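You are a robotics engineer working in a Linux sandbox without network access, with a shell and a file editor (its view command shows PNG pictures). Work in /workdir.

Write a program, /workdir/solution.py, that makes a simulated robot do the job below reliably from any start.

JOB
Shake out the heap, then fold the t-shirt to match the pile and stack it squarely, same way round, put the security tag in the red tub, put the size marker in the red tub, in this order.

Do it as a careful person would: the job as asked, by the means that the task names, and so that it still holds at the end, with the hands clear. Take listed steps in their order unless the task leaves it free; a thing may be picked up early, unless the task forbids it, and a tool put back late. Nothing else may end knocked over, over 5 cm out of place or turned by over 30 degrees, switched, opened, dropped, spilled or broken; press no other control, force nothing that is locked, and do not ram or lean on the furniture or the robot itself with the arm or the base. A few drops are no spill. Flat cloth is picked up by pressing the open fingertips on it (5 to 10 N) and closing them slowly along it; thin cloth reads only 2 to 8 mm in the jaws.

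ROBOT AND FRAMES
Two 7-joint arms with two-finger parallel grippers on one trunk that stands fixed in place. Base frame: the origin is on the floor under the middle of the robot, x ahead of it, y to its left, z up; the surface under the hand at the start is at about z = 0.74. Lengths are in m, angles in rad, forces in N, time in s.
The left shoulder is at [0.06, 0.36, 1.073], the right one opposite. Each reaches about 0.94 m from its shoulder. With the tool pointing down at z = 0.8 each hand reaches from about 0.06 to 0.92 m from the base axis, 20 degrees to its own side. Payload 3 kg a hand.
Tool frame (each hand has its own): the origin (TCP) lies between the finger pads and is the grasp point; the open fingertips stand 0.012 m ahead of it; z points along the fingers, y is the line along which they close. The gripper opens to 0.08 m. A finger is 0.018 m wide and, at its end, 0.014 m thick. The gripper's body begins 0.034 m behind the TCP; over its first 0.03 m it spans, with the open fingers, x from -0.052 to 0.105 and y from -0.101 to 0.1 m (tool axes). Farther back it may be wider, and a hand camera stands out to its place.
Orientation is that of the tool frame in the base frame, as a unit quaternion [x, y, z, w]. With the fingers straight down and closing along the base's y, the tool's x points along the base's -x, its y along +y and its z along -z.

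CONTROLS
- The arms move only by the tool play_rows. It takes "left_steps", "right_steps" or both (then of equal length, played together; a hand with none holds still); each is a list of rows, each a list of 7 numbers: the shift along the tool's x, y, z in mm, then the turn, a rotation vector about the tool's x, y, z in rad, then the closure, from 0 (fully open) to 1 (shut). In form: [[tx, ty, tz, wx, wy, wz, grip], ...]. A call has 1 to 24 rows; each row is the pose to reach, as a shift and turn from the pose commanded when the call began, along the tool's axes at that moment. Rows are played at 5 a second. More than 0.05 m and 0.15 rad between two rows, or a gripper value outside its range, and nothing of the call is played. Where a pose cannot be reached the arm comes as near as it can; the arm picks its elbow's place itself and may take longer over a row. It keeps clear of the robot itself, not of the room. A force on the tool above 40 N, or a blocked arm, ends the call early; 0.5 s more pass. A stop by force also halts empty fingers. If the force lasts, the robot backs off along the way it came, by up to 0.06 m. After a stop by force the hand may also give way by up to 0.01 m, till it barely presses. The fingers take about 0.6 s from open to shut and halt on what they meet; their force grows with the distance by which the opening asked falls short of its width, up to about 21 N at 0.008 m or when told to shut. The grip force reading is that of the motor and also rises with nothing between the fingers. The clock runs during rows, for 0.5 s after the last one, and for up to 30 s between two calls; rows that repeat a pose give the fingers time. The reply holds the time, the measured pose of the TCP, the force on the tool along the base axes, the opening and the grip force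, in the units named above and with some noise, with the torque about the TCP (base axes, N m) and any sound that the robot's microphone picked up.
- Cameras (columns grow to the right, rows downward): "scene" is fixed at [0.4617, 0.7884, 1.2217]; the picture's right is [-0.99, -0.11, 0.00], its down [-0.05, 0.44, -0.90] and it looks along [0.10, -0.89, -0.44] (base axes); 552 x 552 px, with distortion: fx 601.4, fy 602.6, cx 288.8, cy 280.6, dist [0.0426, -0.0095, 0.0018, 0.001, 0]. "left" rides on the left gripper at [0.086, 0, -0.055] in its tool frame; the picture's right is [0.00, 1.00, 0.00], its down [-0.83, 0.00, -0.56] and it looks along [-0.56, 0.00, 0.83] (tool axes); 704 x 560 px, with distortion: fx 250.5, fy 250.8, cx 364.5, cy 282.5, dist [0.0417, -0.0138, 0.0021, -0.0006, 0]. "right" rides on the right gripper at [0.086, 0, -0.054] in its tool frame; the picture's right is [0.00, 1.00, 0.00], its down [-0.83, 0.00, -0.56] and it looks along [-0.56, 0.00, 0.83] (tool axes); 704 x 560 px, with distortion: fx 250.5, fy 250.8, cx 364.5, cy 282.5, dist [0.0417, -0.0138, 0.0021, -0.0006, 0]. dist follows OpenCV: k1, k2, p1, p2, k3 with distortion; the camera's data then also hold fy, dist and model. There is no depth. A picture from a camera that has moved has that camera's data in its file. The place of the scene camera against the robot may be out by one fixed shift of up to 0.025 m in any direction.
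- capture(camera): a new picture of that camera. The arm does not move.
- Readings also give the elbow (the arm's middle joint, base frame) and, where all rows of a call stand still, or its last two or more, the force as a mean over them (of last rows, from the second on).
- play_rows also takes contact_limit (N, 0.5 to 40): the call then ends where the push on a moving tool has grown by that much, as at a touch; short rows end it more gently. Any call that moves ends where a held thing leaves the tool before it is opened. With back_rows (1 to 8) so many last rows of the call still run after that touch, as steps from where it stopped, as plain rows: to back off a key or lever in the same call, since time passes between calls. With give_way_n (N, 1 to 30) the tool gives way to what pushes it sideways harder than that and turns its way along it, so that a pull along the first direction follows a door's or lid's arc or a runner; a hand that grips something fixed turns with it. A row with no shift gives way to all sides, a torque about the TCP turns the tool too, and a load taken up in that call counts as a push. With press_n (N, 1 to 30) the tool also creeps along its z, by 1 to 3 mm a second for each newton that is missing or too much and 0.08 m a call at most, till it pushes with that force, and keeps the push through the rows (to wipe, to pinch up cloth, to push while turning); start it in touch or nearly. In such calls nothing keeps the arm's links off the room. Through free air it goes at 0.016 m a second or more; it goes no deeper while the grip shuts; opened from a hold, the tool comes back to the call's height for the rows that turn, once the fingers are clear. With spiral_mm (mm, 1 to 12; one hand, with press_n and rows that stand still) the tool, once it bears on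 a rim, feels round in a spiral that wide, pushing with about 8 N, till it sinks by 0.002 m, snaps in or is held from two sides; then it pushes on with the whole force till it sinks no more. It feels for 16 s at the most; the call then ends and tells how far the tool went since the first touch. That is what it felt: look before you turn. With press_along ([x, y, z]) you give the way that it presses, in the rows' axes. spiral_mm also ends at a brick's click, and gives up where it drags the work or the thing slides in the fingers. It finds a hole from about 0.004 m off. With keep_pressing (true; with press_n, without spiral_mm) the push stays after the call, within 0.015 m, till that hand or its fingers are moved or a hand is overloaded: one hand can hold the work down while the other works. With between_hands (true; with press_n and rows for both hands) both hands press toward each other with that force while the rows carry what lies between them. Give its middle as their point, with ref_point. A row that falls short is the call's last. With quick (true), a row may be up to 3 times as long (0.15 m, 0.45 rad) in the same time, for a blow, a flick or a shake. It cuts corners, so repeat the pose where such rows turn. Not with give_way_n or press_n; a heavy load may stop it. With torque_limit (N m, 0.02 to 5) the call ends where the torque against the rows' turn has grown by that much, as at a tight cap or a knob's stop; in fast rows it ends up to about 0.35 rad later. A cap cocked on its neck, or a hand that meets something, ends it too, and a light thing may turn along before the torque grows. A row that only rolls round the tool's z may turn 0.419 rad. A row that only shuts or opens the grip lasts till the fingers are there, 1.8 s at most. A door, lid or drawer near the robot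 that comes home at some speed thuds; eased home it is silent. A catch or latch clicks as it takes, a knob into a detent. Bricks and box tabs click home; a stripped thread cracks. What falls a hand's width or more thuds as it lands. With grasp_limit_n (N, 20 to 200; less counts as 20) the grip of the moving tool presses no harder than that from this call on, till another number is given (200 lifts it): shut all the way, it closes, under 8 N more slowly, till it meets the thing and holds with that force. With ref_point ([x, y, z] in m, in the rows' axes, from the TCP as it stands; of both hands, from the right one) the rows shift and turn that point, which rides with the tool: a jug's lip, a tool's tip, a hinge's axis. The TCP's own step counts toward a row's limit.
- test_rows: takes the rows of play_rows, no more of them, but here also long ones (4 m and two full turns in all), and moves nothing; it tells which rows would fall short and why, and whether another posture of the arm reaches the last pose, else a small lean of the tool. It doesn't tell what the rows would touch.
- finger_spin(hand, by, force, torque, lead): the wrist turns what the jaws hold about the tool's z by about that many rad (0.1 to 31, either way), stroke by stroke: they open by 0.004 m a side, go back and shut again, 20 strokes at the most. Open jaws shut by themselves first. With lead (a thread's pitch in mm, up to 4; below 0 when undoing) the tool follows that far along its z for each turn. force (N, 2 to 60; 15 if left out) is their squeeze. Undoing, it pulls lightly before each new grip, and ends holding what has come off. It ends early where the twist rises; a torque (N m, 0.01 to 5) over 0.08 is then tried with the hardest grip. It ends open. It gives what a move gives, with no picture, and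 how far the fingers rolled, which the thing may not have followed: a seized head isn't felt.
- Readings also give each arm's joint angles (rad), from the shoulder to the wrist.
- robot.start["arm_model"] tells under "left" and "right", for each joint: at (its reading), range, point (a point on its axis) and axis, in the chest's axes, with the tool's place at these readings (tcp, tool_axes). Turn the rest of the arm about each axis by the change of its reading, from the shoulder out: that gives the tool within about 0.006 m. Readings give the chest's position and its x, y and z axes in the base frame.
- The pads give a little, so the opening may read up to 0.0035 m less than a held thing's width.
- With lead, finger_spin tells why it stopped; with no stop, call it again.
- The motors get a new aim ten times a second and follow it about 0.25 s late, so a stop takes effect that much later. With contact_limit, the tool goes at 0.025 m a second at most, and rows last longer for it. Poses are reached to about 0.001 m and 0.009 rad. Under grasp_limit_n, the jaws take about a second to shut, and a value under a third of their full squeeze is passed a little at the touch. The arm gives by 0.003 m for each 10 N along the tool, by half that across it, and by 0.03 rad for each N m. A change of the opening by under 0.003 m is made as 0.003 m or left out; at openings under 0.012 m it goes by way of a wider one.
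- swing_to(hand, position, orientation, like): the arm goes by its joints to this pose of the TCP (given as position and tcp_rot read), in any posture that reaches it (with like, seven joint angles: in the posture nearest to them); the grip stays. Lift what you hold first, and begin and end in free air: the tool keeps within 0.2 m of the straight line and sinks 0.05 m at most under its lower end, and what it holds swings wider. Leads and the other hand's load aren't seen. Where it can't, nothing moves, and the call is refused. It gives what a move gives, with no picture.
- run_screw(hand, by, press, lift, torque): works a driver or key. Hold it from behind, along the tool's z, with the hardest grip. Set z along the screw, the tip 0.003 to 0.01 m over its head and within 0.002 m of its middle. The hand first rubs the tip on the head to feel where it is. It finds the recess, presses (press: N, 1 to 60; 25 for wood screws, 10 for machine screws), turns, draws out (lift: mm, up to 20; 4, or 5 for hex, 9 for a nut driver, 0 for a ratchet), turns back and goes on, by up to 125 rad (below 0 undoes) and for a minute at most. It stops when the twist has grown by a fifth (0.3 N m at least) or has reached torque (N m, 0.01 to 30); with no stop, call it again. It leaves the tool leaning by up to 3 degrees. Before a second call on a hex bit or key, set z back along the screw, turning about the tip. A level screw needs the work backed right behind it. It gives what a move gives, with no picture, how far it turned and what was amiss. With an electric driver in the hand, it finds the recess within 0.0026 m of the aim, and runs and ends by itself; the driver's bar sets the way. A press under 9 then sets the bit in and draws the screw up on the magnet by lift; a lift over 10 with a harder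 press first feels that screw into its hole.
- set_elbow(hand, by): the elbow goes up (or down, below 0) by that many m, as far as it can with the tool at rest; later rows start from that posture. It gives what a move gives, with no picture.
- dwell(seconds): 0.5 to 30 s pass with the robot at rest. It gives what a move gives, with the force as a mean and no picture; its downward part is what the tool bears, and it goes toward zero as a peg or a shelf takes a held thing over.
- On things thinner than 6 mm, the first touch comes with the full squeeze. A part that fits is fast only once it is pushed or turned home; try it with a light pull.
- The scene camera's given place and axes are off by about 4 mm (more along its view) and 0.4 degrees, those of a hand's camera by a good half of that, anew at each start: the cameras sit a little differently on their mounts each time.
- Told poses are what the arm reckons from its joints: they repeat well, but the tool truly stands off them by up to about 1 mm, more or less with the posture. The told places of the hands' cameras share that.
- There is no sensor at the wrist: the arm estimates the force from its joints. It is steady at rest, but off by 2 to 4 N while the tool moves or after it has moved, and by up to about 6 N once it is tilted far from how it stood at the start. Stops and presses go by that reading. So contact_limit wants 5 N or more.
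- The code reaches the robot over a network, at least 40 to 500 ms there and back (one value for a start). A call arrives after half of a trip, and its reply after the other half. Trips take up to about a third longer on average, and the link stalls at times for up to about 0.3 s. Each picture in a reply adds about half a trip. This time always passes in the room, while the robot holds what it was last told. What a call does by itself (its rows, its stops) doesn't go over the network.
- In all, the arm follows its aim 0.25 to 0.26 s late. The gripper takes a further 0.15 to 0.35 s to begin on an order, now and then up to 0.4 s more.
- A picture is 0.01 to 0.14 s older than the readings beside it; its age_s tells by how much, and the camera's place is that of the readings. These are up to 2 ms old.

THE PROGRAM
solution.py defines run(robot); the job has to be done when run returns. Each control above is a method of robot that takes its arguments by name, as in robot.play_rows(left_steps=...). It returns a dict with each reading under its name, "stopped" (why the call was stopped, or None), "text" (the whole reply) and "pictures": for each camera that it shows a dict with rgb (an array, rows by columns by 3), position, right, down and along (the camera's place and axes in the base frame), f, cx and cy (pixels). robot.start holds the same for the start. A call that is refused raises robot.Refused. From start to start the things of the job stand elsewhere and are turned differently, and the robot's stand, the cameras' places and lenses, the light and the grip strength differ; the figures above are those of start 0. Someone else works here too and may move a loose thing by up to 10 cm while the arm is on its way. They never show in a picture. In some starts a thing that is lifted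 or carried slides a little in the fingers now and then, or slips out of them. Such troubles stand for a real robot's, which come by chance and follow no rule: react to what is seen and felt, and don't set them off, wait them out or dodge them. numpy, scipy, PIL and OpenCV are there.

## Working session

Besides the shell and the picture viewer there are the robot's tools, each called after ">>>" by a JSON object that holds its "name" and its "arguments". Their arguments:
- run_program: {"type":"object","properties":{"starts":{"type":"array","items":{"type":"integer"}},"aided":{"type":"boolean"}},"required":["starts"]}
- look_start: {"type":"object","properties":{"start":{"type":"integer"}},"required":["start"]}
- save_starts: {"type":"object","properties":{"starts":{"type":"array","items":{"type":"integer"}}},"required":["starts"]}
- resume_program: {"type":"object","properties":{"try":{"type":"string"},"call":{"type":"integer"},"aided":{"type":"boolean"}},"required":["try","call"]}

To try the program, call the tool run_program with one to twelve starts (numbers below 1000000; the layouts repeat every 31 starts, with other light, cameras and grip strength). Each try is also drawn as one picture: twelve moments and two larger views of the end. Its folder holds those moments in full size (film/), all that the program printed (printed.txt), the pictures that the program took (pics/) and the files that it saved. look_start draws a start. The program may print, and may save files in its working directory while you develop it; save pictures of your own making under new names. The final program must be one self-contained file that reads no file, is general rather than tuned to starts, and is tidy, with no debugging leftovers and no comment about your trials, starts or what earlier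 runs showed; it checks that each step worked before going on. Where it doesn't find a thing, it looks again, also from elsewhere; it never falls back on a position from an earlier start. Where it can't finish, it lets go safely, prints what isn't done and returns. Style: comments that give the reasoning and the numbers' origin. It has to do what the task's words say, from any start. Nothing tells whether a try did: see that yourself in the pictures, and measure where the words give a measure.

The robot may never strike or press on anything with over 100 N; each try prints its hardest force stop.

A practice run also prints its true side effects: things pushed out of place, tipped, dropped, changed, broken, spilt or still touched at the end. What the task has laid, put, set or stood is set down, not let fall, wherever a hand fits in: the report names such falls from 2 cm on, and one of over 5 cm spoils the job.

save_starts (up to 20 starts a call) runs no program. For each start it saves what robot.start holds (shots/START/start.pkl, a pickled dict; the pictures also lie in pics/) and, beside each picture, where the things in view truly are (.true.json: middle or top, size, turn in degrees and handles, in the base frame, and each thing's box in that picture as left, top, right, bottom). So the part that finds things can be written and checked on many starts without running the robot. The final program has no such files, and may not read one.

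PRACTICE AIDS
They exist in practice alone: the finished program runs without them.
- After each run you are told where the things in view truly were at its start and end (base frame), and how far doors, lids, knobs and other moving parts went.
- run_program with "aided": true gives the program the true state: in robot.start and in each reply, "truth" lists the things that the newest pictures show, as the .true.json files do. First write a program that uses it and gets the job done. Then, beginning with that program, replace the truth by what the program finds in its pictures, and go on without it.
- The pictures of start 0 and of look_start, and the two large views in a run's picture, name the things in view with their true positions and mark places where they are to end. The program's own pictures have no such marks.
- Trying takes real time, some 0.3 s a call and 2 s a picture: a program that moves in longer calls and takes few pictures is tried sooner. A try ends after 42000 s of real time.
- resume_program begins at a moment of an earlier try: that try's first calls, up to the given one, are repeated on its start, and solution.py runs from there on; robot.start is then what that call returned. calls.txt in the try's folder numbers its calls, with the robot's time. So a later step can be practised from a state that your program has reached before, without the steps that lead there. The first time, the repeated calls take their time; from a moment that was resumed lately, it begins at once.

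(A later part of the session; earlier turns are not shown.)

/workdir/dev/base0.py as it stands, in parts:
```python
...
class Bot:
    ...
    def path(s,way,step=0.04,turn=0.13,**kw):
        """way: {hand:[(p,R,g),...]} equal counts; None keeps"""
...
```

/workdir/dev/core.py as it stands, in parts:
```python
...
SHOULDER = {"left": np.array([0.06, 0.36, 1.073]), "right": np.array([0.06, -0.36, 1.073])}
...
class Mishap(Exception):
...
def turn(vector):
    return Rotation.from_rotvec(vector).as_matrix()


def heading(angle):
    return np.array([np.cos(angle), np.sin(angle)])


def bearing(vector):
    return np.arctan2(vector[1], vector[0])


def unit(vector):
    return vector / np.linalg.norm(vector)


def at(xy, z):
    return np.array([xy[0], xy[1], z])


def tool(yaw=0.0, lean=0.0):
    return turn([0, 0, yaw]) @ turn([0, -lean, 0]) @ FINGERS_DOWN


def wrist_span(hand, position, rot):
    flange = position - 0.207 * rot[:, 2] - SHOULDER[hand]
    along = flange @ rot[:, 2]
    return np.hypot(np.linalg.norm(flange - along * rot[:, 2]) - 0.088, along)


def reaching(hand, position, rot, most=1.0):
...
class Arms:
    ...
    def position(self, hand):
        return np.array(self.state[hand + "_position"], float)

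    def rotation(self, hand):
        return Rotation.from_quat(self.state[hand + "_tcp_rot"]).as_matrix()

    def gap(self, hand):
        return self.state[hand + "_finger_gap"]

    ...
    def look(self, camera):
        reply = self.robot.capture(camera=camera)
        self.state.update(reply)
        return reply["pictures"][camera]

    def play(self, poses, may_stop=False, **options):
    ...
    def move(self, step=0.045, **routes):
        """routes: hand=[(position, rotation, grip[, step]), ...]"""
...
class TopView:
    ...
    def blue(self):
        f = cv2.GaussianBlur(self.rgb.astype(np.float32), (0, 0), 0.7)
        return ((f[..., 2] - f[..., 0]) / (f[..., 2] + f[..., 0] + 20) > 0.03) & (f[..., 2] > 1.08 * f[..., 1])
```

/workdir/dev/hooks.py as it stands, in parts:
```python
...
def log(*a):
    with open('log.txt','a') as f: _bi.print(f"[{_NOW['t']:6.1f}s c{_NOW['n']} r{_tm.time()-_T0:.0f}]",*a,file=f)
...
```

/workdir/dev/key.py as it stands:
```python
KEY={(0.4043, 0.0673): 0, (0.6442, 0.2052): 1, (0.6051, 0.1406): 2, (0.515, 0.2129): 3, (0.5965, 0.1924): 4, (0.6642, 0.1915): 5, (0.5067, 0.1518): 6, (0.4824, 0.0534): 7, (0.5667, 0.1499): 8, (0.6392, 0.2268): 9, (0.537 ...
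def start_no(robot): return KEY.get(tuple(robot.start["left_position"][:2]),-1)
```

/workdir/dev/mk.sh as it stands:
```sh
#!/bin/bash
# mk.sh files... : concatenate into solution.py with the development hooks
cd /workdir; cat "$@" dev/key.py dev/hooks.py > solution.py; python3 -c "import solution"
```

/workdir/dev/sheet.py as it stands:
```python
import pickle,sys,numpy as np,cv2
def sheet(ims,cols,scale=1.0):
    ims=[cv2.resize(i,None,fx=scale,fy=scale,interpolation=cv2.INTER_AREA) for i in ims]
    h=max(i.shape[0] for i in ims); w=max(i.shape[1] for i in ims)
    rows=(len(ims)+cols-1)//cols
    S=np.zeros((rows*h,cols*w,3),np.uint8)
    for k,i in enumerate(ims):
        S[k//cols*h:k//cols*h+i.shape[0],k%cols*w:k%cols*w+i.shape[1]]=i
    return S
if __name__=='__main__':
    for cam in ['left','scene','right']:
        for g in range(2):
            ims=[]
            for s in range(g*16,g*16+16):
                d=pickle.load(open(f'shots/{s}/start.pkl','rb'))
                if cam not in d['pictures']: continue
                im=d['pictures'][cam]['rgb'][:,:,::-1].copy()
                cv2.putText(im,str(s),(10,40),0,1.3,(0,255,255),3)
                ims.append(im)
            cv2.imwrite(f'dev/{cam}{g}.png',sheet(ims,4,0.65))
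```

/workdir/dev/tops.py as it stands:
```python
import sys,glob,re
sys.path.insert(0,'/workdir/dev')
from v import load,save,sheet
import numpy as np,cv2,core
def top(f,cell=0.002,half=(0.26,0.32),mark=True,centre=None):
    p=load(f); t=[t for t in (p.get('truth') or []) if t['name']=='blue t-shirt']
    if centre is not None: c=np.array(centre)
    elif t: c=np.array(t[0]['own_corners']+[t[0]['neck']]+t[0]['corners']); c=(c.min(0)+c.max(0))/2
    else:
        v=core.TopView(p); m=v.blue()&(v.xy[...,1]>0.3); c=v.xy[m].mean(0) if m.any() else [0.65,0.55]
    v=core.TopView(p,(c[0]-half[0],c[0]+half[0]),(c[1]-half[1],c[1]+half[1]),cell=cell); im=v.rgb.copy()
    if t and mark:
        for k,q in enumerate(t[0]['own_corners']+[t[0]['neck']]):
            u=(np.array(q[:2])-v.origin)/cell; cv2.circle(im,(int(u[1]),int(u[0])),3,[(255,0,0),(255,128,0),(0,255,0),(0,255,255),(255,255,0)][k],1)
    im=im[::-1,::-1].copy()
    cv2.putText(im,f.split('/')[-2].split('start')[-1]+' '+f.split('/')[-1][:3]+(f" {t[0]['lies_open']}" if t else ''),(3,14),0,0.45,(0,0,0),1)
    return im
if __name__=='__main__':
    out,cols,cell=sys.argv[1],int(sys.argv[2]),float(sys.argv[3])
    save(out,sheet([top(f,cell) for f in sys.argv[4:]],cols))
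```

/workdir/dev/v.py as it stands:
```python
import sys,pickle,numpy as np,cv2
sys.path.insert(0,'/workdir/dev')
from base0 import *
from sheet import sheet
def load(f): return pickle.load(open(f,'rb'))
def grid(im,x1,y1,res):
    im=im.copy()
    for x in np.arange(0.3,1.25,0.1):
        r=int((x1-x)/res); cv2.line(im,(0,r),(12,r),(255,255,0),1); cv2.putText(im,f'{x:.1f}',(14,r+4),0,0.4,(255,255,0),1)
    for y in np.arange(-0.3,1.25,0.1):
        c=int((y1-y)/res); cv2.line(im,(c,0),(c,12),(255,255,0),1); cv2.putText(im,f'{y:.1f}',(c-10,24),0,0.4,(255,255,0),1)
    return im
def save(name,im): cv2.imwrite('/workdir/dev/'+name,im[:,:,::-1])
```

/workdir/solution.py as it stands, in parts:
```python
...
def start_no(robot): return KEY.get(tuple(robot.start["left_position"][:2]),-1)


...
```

```bash
cd /workdir; cat runs/010_start0/log.txt; grep -n "out of reach" runs/010_start0/moves.txt | cut -c1-220
```

```text
[  10.4s c4 r11] 1.15 1.2 err [-0.0007  0.0003 -0.0002] F [-0.1 -0.1 -1.1] [ 0.5 -2.5  3.1] [0.585, 0.871, 0.449, 1.192, -2.508, 0.089, -0.974]
[  12.2s c5 r12]   shut 0.0 [ 0.9  0.7 -1. ] [ 0.5 -2.4  3.1]
[  21.0s c9 r20] 1.0 1.2 err [ 0.0003 -0.     -0.    ] F [ 0.2 -0.6  2.3] [-1.3 -0.6  1.6] [0.588, 0.88, 0.442, 1.18, -2.494, 0.08, -0.986]
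[  22.9s c10 r22]   shut 0.0 [ 0.3  1.2 -1.5] [-1.3 -0.6  1.7]
[  31.2s c14 r33] 1.0 1.1 err [-0.0003 -0.0005 -0.001 ] F [ 0.4 -0.4 -0.6] [-0.6 -0.2  1.5] [0.77, 0.853, 0.106, 1.173, -1.944, -0.077, -1.325]
[  33.0s c15 r35]   shut 0.0 [ 0.5  2.6 -0.4] [-0.6 -0.2  1.5]
[  40.7s c19 r45] 0.9 1.2 err [-0.0009 -0.      0.0001] F [-0.3 -0.5 -0.2] [-0.3 -1.1  1.8] [0.593, 0.881, 0.436, 1.178, -2.494, 0.084, -0.981]
[  42.4s c20 r46]   shut 0.0 [0.5 0.8 0.1] [-0.3 -1.   1.9]
[  42.4s c21 r48] picture 1 scene
[  52.0s c25 r57] 0.9 1.1 err [ 0.0007 -0.0011 -0.0014] F [-0.3  1.7 -0.8] [-0.9 -1.6  1.8] [0.757, 0.862, 0.124, 1.164, -1.974, -0.072, -1.306]
[  54.2s c26 r60]   shut 0.0 [ 0.2  2.5 -1.6] [-0.9 -1.5  1.8]
[  61.9s c30 r68] 0.8 1.2 err [-0.      0.0007 -0.0002] F [-0.5  0.8 -0.7] [-0.5 -1.2  1. ] [0.571, 0.901, 0.475, 1.173, -2.492, 0.093, -1.014]
[  63.6s c31 r70]   shut 0.0 [ 1.5  1.4 -1. ] [-0.5 -1.2  1.1]
[  73.0s c35 r81] 0.8 1.1 err [-0.0002 -0.0005  0.0003] F [-2.   0.3 -0.3] [ 0.  -0.5  0.5] [0.717, 0.867, 0.192, 1.173, -1.972, -0.042, -1.354]
[  75.1s c36 r83]   shut 0.0 [ 0.3  1.1 -1.2] [ 0.1 -0.5  0.5]
```

```bash
cd /workdir; cd dev; python3 - <<'E'
import pickle,json,glob,numpy as np,cv2,core
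from v import save,sheet
ims=[]
for n in (35,17,13,14,2,5):
    d=pickle.load(open(f'../shots/{n}/start.pkl','rb')); p=d['pictures']['left']
    t=json.load(open(glob.glob(f'../shots/{n}/pics/*left.true.json')[0])); t=t if isinstance(t,list) else t['things']
    t=[x for x in t if x['name']=='blue t-shirt'][0]; c=t['centre']
    v=core.TopView(p,(c[0]-0.16,c[0]+0.16),(c[1]-0.16,c[1]+0.16),cell=0.001); im=v.rgb.copy()
    for k,q in enumerate(t['own_corners']+[t['neck']]):
        u=(np.array(q[:2])-v.origin)/0.001; cv2.circle(im,(int(u[1]),int(u[0])),4,[(255,0,0),(255,128,0),(0,255,0),(0,255,255),(255,255,0)][k],1)
    ims.append(im[::-1,::-1].copy()); print(n,np.round(p['position'],2),c)
save('out.png',sheet(ims,3))
E
```

```text
35 [0.5  0.31 1.07] [0.668, 0.493, 0.77]
17 [0.5  0.28 1.07] [0.651, 0.468, 0.77]
13 [0.39 0.07 1.08] [0.669, 0.293, 0.77]
14 [0.57 0.02 1.14] [0.669, 0.293, 0.77]
2 [0.52 0.14 1.08] [0.651, 0.317, 0.77]
5 [0.58 0.19 1.07] [0.669, 0.393, 0.77]
```

View /workdir/dev/out.png

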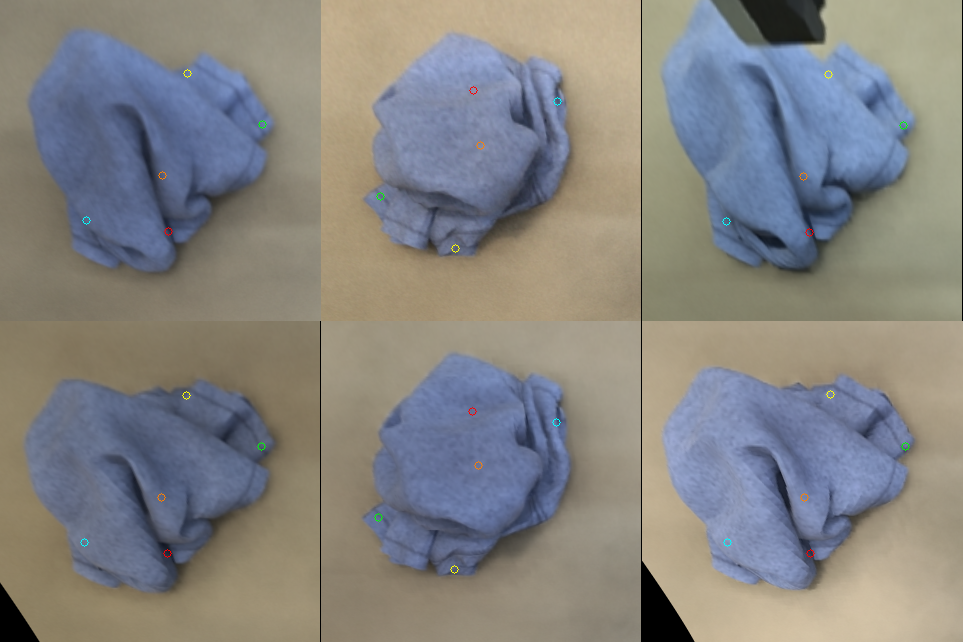

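```bash
cd /workdir; python3 - <<'E'
import glob,re,numpy as np
for d in sorted(glob.glob('runs/00[79]_start*')):
    out=[]
    for l in open(d+'/log.txt'):
        if 'handover' in l: out.append('H'+l.split()[l.split().index('handover')+1]); break
        m=re.search(r'far end \[(.*)\]',l)
        if m:
            D=np.array(m.group(1).split(),float); o=np.argsort(D); out.append('/'.join(f"{'hhssn'[k]}{int(D[k]*100)}" for k in o[:2] if k==o[0] or D[k]<0.08))
        if 'pinched' in l: out[-1]+=f"(g{float(l.split()[-1])*1000:.1f})"
    print(d[5:],*out)
E
python3 dev/tops.py out.png 4 0.0025 runs/009_start{0,1,2,5,7,14}/p0[12]_left.pkl runs/009_start4/p0[1-4]_left.pkl
```

```text
007_start0 n4(g4.1) h3/h5(g4.1) H0.0061
007_start1 n5/s7(g4.5) h4/s5(g3.6) n1(g3.9) h5(g3.1) H0.0036
007_start14 n3(g3.8) h2(g2.8) H0.0035
007_start2 n4(g3.3) h1/h7(g3.3) H0.0033
007_start3 s1(g1.9) s2(g4.1) s1(g4.4) h1(g3.0) H0.0041
007_start4 n3(g4.1) h1(g4.4) H0.0031
007_start5 n5(g4.6) h0(g3.9) H0.0037
007_start7 n4(g2.0) h1/h7(g3.6) H0.0036
009_start0 n4(g3.1) h1/h5(g4.1) H0.0041
009_start1 n5/s7(g4.5) h2/s6(g3.1) H0.0039
009_start14 n3(g2.8) h2(g2.4) H0.0028
009_start2 n3(g3.7) h1/h2(g6.8) H0.009
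009_start27 n4(g3.2) h4/h5(g5.0) n6(g3.5) h4(g3.7) H0.0053
009_start3 n5/h7(g3.3) h6(g2.2) s2/n4(g4.4) h6(g4.4) H0.0052
009_start4 n3(g4.4) h3/h7(g5.1) n4(g5.1) h6/h7(g3.4) H0.0044
009_start5 n2(g4.0) h1(g3.4) H0.0032
009_start7 n4(g4.0) h1/h5(g3.0) H0.0053
```

View /workdir/dev/out.png

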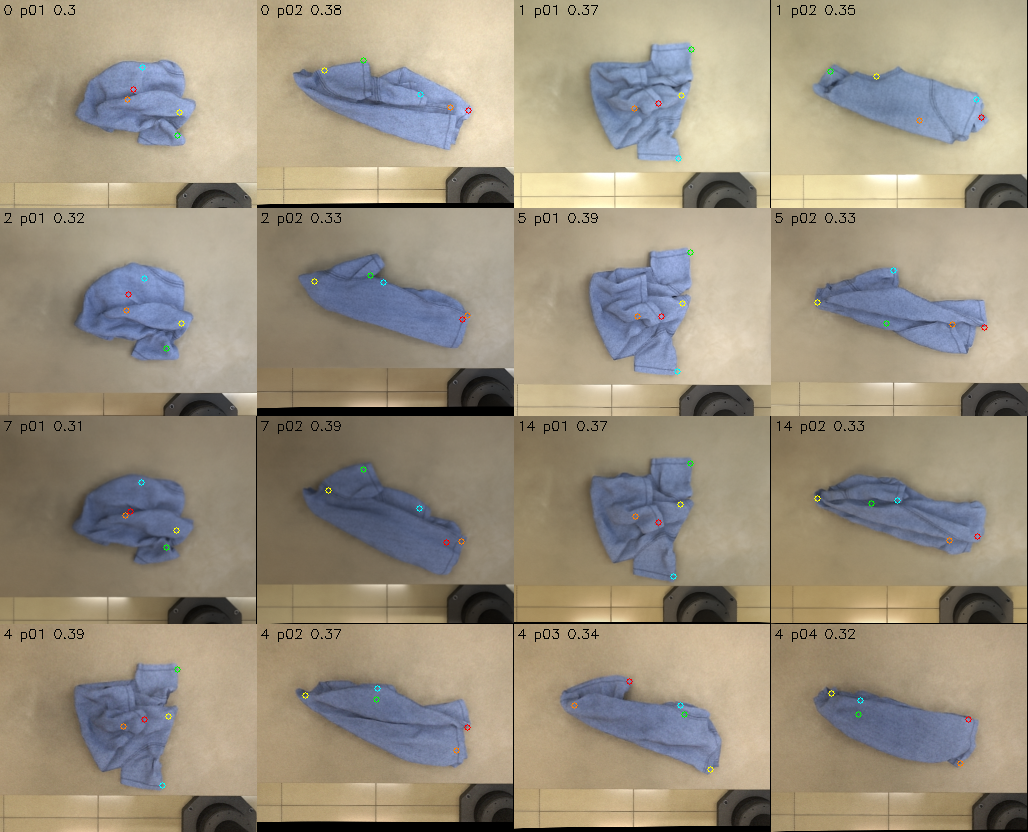

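```bash
cd /workdir; cat > dev/e7.py <<'E'
def left_yaw(xy,yaw,later=0.0):
    mid=bearing(np.asarray(xy)-SHOULDER['left'][:2])-0.78
    return min((yaw+k*np.pi for k in range(-3,4)),key=lambda y:max(abs(y-mid),abs(y+later+0.4)))
def wrap(x): return (x+np.pi)%(2*np.pi)-np.pi
def pinch(a,xy,yaw,width=0.045,top=0.775):
    g0=1-width/0.08; R=tool(yaw)
    if wrist_span('left',at(xy,0.755),R)>0.712:
        s=np.sign(heading(yaw)@(xy-SHOULDER['left'][:2])); R=tool(yaw,0.3*s)
    a.move(left=[(at(xy,0.85),R,g0,0.1),(at(xy,top),R,g0,0.045),(at(xy,top-0.012),R,g0,0.012)])
    if DRY: return 0.004
    p=a.position('left')
    a.play({'left':[(p,R,g0)]*2+[(p,R,1)]},press_n=7)
    log('pinched',a.position('left').round(3),a.gap('left'))
    if a.gap('left')<0.001: raise Mishap('empty')
    return a.gap('left')
def survey(a,y,x=0.65,z=1.15,lift=True):
    p=np.array([x,y,z])
    a.move(left=[(a.position('left')+[0,0,0.06],None,None,0.04)]*lift+[(p,reaching('left',p,tool(0,-0.25)),0,0.1)])
    return a.look('left')
def shirt_mask(pic,pt):
    v=TopView(pic); m=(v.blue()&(v.xy[...,0]<0.98)).astype(np.uint8)
    e=heading(np.radians(pt['yaw']+90)); n=np.array([-e[1],e[0]]); c=np.array(pt['centre'][:2])
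    box=np.array([c+i*0.135*e+j*0.112*n for i in(-1,1) for j in(-1,1)]); cam=np.array(pic['position'])
    top=cam[:2]+(box-cam[:2])*(cam[2]-0.744)/(cam[2]-0.785)
    cv2.fillConvexPoly(m,cv2.convexHull(((np.vstack([box,top])-v.origin)/v.cell)[:,::-1].astype(np.int32)),0)
    m=cv2.morphologyEx(m,cv2.MORPH_OPEN,np.ones((3,3),np.uint8))
    n,lab,st,_=cv2.connectedComponentsWithStats(m); k=1+st[1:,4].argmax()
    return v,lab==k
def outline(v,m):
    c=max(cv2.findContours(m.astype(np.uint8),cv2.RETR_EXTERNAL,cv2.CHAIN_APPROX_NONE)[0],key=len)[:,0,::-1]
    disk=cv2.getStructuringElement(cv2.MORPH_ELLIPSE,(51,51)).astype(np.float32)
    cover=cv2.filter2D(m.astype(np.float32),-1,disk/disk.sum(),borderType=cv2.BORDER_CONSTANT)
    return v.xy[c[:,0],c[:,1]],cover[c[:,0],c[:,1]]
def inward(P,t,r=0.05): return unit(P[np.linalg.norm(P-t,axis=1)<r].mean(0)-t)
def corners(robot):
    t=robot.thing('blue t-shirt'); return np.array(t['own_corners']+[t['neck']])[:,:2]
def what(robot,t):
    D=np.linalg.norm(corners(robot)-t,axis=1); o=np.argsort(D)
    return '/'.join(f"{['h0','h1','s2','s3','n'][k]}:{int(D[k]*100)}" for k in o[:3] if k==o[0] or D[k]<0.10)
def right_rot(p,lean):
    b=bearing(p-SHOULDER['right']); return tool(b+np.pi,-lean)
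def shake(a,s,L):
    top=at(s,0.76+L+0.05); Rt=reaching('left',top,tool(-0.6))
    a.move(left=[(a.position('left')+[0,0,0.15],None,None,0.05),(top,Rt,None,0.08)])
    a.play({'left':[(top+[0,0,dz],Rt,1) for dz in (-0.1,-0.1,0.02,0.02,-0.1,-0.1,0,0,0,0)]},quick=True)
    return top,Rt
def handover(a,top):
    H=np.array([0.55,0.36,1.02]); b=bearing(H-SHOULDER['right']); RL=tool(b-np.pi,0.9); RR=tool(b+np.pi,-1.1)
    G=H+RL[:,2]*0.018+[0,0,-0.016]+0.004*RR[:,2]; back=at(heading(b),0)
    a.move(left=[(top-[0,0,0.08],),(H,RL,None,0.05),(None,)],right=[(None,None,0.2),(G-0.2*back+[0,0,0.03],RR,None,0.1),(G-0.1*back,None,None,0.1)])
    a.move(right=[(G-0.04*back,),(G,None,None,0.02),(None,None,1)]); log('handover',a.gap('right'))
    if a.gap('right')<0.001 and not DRY: raise Mishap('handover missed')
    a.move(left=[(None,None,0.4)]); p=np.array([0.53,0.30,0.93]); s=np.array([0.63,0.62,1.12])
    a.move(left=[(H-0.07*RL[:,2],),([0.62,0.58,1.12],tool(-1.0),0,0.1),(s,tool(0,-0.25),0,0.1)],right=[(None,),(None,),(p,right_rot(p,0.85),None,0.03)])
def spread_lay(a,robot,E,t,W,hang,yawL,kind):
    d=np.array([-t[1],t[0]])
    smax=max(s for s in np.arange(0,0.4,0.01) if np.linalg.norm(E+s*t-SHOULDER['right'][:2])<0.89)
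    zt=0.74+hang+0.05; s0=smax-0.3 if kind in(1,2) else smax
    def pose(s,z,W):
        pr=at(E+s*t,z); pl=at(E+s*t+W*d,z); lean=np.interp(z,[0.8,1.15],[0.6,1.1])
        return (pr,right_rot(at(E+0.15*t,1),lean),1),(pl,reaching('left',at(E+s*t+W*d,z+0.05),tool(yawL)),1)
    r,l=pose(max(smax-0.3,-0.03),zt,W-0.02); pr,pl=a.position('right'),a.position('left')
    a.move(right=[(at(pr,max(pr[2],0.9)),None,None,0.06),(*r,0.06)],left=[(at(pl,0.9),None,None,0.06),(*l,0.06)])
    p=a.position('left'); R=a.rotation('left'); n=int(min(24,(0.46-W+0.02)/0.005))
    if not DRY: a.play({'left':[(p+at(d,0)*0.005*k,R,1) for k in range(1,n+1)]},may_stop=True,contact_limit=5)
    W2=np.linalg.norm(a.position('left')-a.position('right')); log('taut',round(W,3),round(W2,3),a.gap('left'),a.gap('right')); W=W2-0.012
    s0=max(smax-0.29,-0.08); sm=(s0+smax)/2
    down=[(smax,zt-0.11),(smax,zt-0.24),(smax-0.02,max(zt-0.35,0.83))]
    L={0:[(s0,zt),(s0+(smax-s0)/3,zt),(s0+(smax-s0)*2/3,zt),(smax,zt)]+[(smax,zt)]*5+[(smax,zt-0.07)],
       1:[(s0,zt)]*3+[(sm,zt),(smax,zt)]+down,
       2:[(s0,zt)]*3+[(sm,zt),(smax,zt),(smax,zt)]+down}[kind]
    s,z=L[-1]; n=int(np.ceil(np.hypot(s,z-0.8)/0.05))
    P=[pose(s_,max(z_,0.88) if DRY else z_,W) for s_,z_ in L+[(s*(1-k/n),z+(0.8-z)*k/n) for k in range(1,n+1)]]
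    a.play({'right':[p[0] for p in P],'left':[p[1] for p in P]},quick=True)
    if not DRY: a.move(left=[(a.position('left')-[0,0,0.03],),(None,None,0.45)])
    log('laid kind',kind,'smax',round(smax,2))
    return E+W*d
def fold(a,p,q,height,z1=0.775,width=0.045,top=0.775,across=False):
    yaw=left_yaw(p,bearing(q-p)+across*np.pi/2); pinch(a,p,yaw,width,top); z0=a.position('left')[2]; n=max(6,int(np.linalg.norm(q-p)*1.4/0.035))
    arc=[at(p+(q-p)*(1-np.cos(s))/2,z0+(z1-z0)*s/np.pi+height*np.sin(s)) for s in np.linspace(0,np.pi,n+1)[1:]]
    a.move(left=[(w,reaching('left',w,tool(yaw),0.3),1,0.047) for w in arc]+[(None,None,0.6)])
def unfold(a,robot,no,pt,c):
    pile=np.array(pt['centre']); y0=pile[1]+0.2; s=np.array([0.58,y0]); d=unit(np.array([0.15,1.0]))
    a.move(left=[(at(c,0.9),tool(),0.3,0.1),(at(c,0.812),None,None,0.03),(None,None,1)],right=[([0.45,-0.2,1.1],tool(0,0.3)@turn([0,0,-1.5]),0.2,0.14),(None,),(None,)]); L=0.33
    for i in range(3):
        top,Rt=shake(a,s,L); e=at(s+d*(L+0.03),0.77)
        a.move(left=[(top-[0,0,0.08],Rt),(e+[0,-0.03,0],reaching('left',e,tool(-0.6)),None,0.06),(e,),(None,None,0.35)])
        v,m=shirt_mask(survey(a,y0+0.27),pt); P=v.xy[m]; O,cov=outline(v,m)
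        if i==0: t=O[np.argmin(cov+(np.linalg.norm(O-e[:2],axis=1)<0.1))]
        else: t=O[np.argmax(np.linalg.norm(O-e[:2],axis=1)-0.1*cov)]
        u=inward(P,t); log('cycle',i,what(robot,t)); gap=pinch(a,t+0.014*u,left_yaw(t,bearing(u)),0.04); L=0.47
        if i>0 and np.linalg.norm(corners(robot)[:2]-t,axis=1).min()<0.04 and gap<0.005: break
    top,_=shake(a,np.array([0.58,0.68]),0.47); handover(a,top)
    v,m=shirt_mask(a.look('left'),pt); P=v.xy[m]; O,cov=outline(v,m); r=a.position('right')[:2]
    t=O[np.argmax(np.where(O[:,1]>0.4,np.linalg.norm(O-r,axis=1)-0.1*cov,-1))]; u=inward(P,t); log('T',what(robot,t))
    E=np.array([0.46,float(np.clip(pile[1]+0.2,0.28,0.40))]); tt=heading(-0.25); dd=np.array([-tt[1],tt[0]])
    later=wrap(bearing(-dd)-bearing(u)); yaw=left_yaw(t,bearing(u),later); pinch(a,t+0.014*u,yaw,0.04)
    X=spread_lay(a,robot,E,tt,0.36,0.31,yaw+later,1)
    for k in range(3):
        v,m=shirt_mask(survey(a,E[1]+0.2),pt); P=v.xy[m]; O,cov=outline(v,m); C=corners(robot); op=robot.thing('blue t-shirt')['lies_open']
        if op>0.7 and k==2: break
        if op>0.7:
            A=np.linalg.norm(C-E,axis=1).argmin()
            if A<2 and np.linalg.norm(C[1-A]-X)<0.1: break
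            t=O[np.linalg.norm(O-C[1-A if A<2 else 3-A],axis=1).argmin()]
        else: t=O[np.argmax((O-E)@tt-0.1*cov)]
        e=unit(t-E); n=np.array([-e[1],e[0]]); later=wrap(bearing(dd)-bearing(e)); log('X',what(robot,t),'R',what(robot,E))
        q=t+0.02*inward(P,t); yaw=left_yaw(q,bearing(n),later); pinch(a,q,yaw,0.04)
        X=spread_lay(a,robot,E,tt,np.linalg.norm(q-E)-0.01,0.39,yaw+later,(no+k)%3)
    a.move(right=[(None,None,0.3)]); a.move(right=[(a.position('right')+[-0.02,-0.04,0.06],),([0.45,-0.2,1.05],None,None,0.1)])
    survey(a,E[1]+0.17)
def folding(a,robot,no,pt):
    C=corners(robot); pile=np.array(pt['centre'])
    v=unit(C[4]-C[:2].mean(0)); u=np.array([-v[1],v[0]]); o=C[4]-0.385*v; M=lambda x,y:o+x*u+y*v
    var=no%4; F=0.088
    for sd in (1,-1):
        for (x,y) in [[(0.185,0.275),(0.143,0.025)],[(0.143,0.025),(0.185,0.275)],[(0.135,0.19)],[(0.135,0.32),(0.14,0.06)]][var]:
            fold(a,M(sd*x,y),M(sd*(2*F-x+0.008),y),0.7*(x-F),width=0.04); survey(a,M(0,0.2)[1],M(0,0.2)[0]+0.03,1.05)
    fold(a,M(0,0.02),M(0,0.35),0.12,z1=0.785,width=0.05); survey(a,M(0,0.3)[1],M(0,0.3)[0]+0.03,1.02)
    tp=heading(np.radians(pt['yaw']+90)); later=wrap(bearing(-tp)-bearing(v)); q=M(0,0.205); yaw=left_yaw(q,bearing(v),later)
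    pinch(a,q,yaw,0.06,0.79); R=tool(yaw+later); pc=pile[:2]
    a.move(left=[(at(q+0.08*v,0.9),),(at(q+0.1*v,1.03),),(at((q+pc)/2,1.03),tool(yaw+later/2)),(at(pc+0.13*tp,1.03),R),(None,),(None,),(at(pc+0.12*tp,0.99),),(at(pc+0.0*tp,0.93),None,None,0.03),(at(pc-0.08*tp,0.84),None,None,0.03),(at(pc-0.1*tp,0.815),None,None,0.02),(None,None,0.45)])
    survey(a,pc[1],pc[0]+0.03,1.05)
DRY=False
def run(robot):
    a=Arms(robot); no=start_no(robot)
    c=np.array(robot.thing('blue t-shirt')['centre']); pt=robot.thing('folded blue t-shirt')
    unfold(a,robot,no,pt,c)
    if robot.thing('blue t-shirt')['lies_open']<0.75: log('not flat'); return
    folding(a,robot,no,pt)
E
cat > dev/dry.py <<'E'
DRY=True
def run(robot):
    a=Arms(robot); no=start_no(robot)
    a.move(left=[([0.58,0.4,0.9],tool(-1.5),1,0.1)],right=[([0.45,-0.2,1.1],tool(0,0.3)@turn([0,0,-1.5]),0.2,0.14)])
    top,_=shake(a,np.array([0.58,0.68]),0.47); handover(a,top)
    a.move(left=[([0.58,0.6,0.88],tool(-1.57),1,0.1)])
    E=np.array([0.46,0.40 if no==27 else 0.28]); tt=heading(-0.25)
    for W,hang,yawL,kind in [(0.45,0.31,-1.8,1),(0.36,0.39,-1.57,2),(0.27,0.39,0,0),(0.36,0.39,-3.0,1),(0.36,0.39,1.0,2)]:
        try: spread_lay(a,robot,E,tt,W,hang,yawL,kind); log('ok',W,yawL,kind)
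        except Mishap as e: log('bad',W,yawL,kind,e)
E
dev/mk.sh dev/core.py dev/e7.py dev/dry.py
cd dev; python3 - <<'E'
import sys; sys.path.insert(0,'..')
import solution as S,numpy as np
from v import load
for n in (0,1,2,3,4,5,7,14,27):
    p=load(f'../runs/009_start{n}/p01_left.pkl'); T=p['truth']; pts=[t for t in T if t['name']=='folded blue t-shirt']
    pt=max(pts,key=lambda t:t['centre'][2]) if pts else dict(centre=[0.58,-0.1],yaw=-90)
    v,m=S.shirt_mask(p,pt); O,cov=S.outline(v,m); e=O[O[:,1].argmax()]
    t=O[np.argmin(cov+(np.linalg.norm(O-e,axis=1)<0.1))]
    class R:
        def thing(s,n): return [t for t in T if t['name']==n][0]
    print(n,S.what(R(),t),cov.min().round(2))
E
```

```text
0 s2:2/n:7 0.25
1 s3:0 0.27
2 s2:3/n:8 0.27
3 s3:1 0.27
4 s3:1 0.27
5 s2:1 0.28
7 s2:8 0.29
14 s3:1 0.27
27 n:45 0.34
```

>>> {"name": "run_program", "arguments": {"starts": [13,27], "aided": true}}

```text
start 13: the program ran to its end; ended at 58 s after 17 calls; force stops 0; side effects: none; picture: runs/011_start13/film.png
truly, at the start (base frame, m): blue t-shirt middle [0.669, 0.293, 0.77], its own corners (two of the hem, then the upper outer ends) [[0.598, 0.285, 0.742], [0.653, 0.291, 0.741], [0.705, 0.191, 0.741], [0.609, 0.368, 0.741]], the middle of its top edge [0.755, 0.266, 0.744], 20% lying open; security tag middle [0.596, -0.206, 0.749], turned -172.0 degrees; red tub top [0.626, -0.321, 0.743], turned 93.0 degrees; size marker middle [0.482, -0.253, 0.75], turned -22.0 degrees; folded blue t-shirt middle [0.583, -0.065, 0.771], turned -84.0 degrees; folded blue t-shirt middle [0.594, -0.057, 0.75], turned -87.0 degrees; rim block pack middle [0.545, -0.599, 0.802], turned -85.0 degrees; red tub middle [0.626, -0.321, 0.762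], turned 93.0 degrees; lint sheet pack middle [0.615, -0.599, 0.807], turned -86.0 degrees; lint sheet pack middle [0.545, -0.682, 0.807], turned -85.0 degrees; rim block pack middle [0.615, -0.682, 0.802], turned -94.0 degrees; display hook middle [0.735, -0.54, 0.807], turned -90.0 degrees
truly, at the end (base frame, m): blue t-shirt middle [0.669, 0.293, 0.77], its own corners (two of the hem, then the upper outer ends) [[0.598, 0.285, 0.742], [0.653, 0.291, 0.741], [0.705, 0.191, 0.741], [0.609, 0.368, 0.741]], the middle of its top edge [0.755, 0.266, 0.744], 20% lying open; security tag middle [0.596, -0.206, 0.749], turned -172.0 degrees; red tub top [0.626, -0.321, 0.743], turned 93.0 degrees; size marker middle [0.482, -0.253, 0.75], turned -22.0 degrees

start 27: the program ran to its end; ended at 53 s after 17 calls; force stops 0; side effects: none; picture: runs/011_start27/film.png
truly, at the start (base frame, m): blue t-shirt middle [0.651, 0.468, 0.77], its own corners (two of the hem, then the upper outer ends) [[0.722, 0.476, 0.742], [0.666, 0.469, 0.741], [0.615, 0.569, 0.741], [0.711, 0.392, 0.741]], the middle of its top edge [0.564, 0.494, 0.744], 20% lying open; security tag middle [0.518, -0.095, 0.749], turned -92.0 degrees; red tub top [0.647, 0.01, 0.743], turned -88.0 degrees; size marker middle [0.548, -0.036, 0.75], turned -142.0 degrees; lint sheet pack middle [0.615, -0.399, 0.807], turned -86.0 degrees; rim block pack middle [0.545, -0.399, 0.802], turned -85.0 degrees; display hook middle [0.735, -0.34, 0.807], turned -90.0 degrees; folded blue t-shirt middle [0.575, 0.213, 0.771], turned -82.0 degrees; folded blue t-shirt middle [0.586, 0.224, 0.75], turned -84.0 degrees; display hook middle [0.735, -0.4, 0.807], turned -90.0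 degrees; lint sheet pack middle [0.545, -0.482, 0.807], turned -85.0 degrees; rim block pack middle [0.615, -0.482, 0.802], turned -94.0 degrees; display hook middle [0.735, -0.46, 0.807], turned -90.0 degrees; red tub middle [0.647, 0.01, 0.762], turned -88.0 degrees
truly, at the end (base frame, m): blue t-shirt middle [0.651, 0.468, 0.77], its own corners (two of the hem, then the upper outer ends) [[0.722, 0.476, 0.742], [0.666, 0.469, 0.741], [0.615, 0.569, 0.741], [0.711, 0.392, 0.741]], the middle of its top edge [0.564, 0.494, 0.744], 20% lying open; security tag middle [0.518, -0.095, 0.749], turned -92.0 degrees; red tub top [0.647, 0.01, 0.743], turned -88.0 degrees; size marker middle [0.548, -0.036, 0.75], turned -142.0 degrees; folded blue t-shirt middle [0.575, 0.213, 0.771], turned -82.0 degrees; folded blue t-shirt middle [0.586, 0.224, 0.75], turned -84.0 degrees
```

```bash
cd /workdir; for s in 13 27; do grep -v "taut\|laid" runs/011_start$s/log.txt | cut -c1-200; grep -B1 "out of reach" runs/011_start$s/moves.txt | cut -c1-240; done
```

```text
[  16.5s c5 r19] handover 0.0
[  29.8s c10 r36] ok 0.45 -1.8 1
[  36.2s c12 r48] ok 0.36 -1.57 2
[  44.3s c14 r56] ok 0.27 0 0
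[  54.0s c16 r68] ok 0.36 -3.0 1
[  58.0s c17 r74] bad 0.36 1.0 2 the right hand fell short
17 58.0 {'quick': True} | l n15 [0.5368, 0.6032, 1.0252] gap 0.0 F [0.3, 1.9, -3.9] q [-1.665, 1.723, 2.004, 2.054, -1.506, 2.021, -3.641] | r n15 [0.455, 0.2812, 1.0399] gap 0.0 F [-0.5, -0.9, 0.3] q [0.895, 0.457, 0.037, 1.759, -1.346, 0.
      ['left hand out of reach, approached as far as the arm can: row 8 (row 8: joint 2, 7 at its end (1 is at the shoulder); short by 0.016 m and 0.122 rad)']
[  15.5s c5 r20] handover 0.0
[  27.5s c10 r34] ok 0.45 -1.8 1
[  33.6s c12 r41] ok 0.36 -1.57 2
[  40.4s c14 r49] ok 0.27 0 0
[  50.5s c16 r61] ok 0.36 -3.0 1
[  52.7s c17 r64] bad 0.36 1.0 2 the right hand fell short
17 52.7 {'quick': True} | l n15 [0.5311, 0.7223, 0.9917] gap 0.0 F [1.2, -0.8, 1.4] q [-1.796, 1.562, 1.834, 1.883, -1.482, 1.819, -3.644] | r n15 [0.4521, 0.4007, 1.0003] gap 0.0 F [-2.6, 2.7, 0.4] q [0.728, 0.883, 0.48, 1.285, -1.223, 0.3
      ['left hand out of reach, approached as far as the arm can: row 6 (row 6: joint 7 at its end (1 is at the shoulder); short by 0.009 m and 0.07 rad)']
```

```bash
cd /workdir; sed -i 's/abs(y+later+0.4)/abs(y+later+0.7)/' dev/e7.py; dev/mk.sh dev/core.py dev/e7.py
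```

```text
(no output)
```

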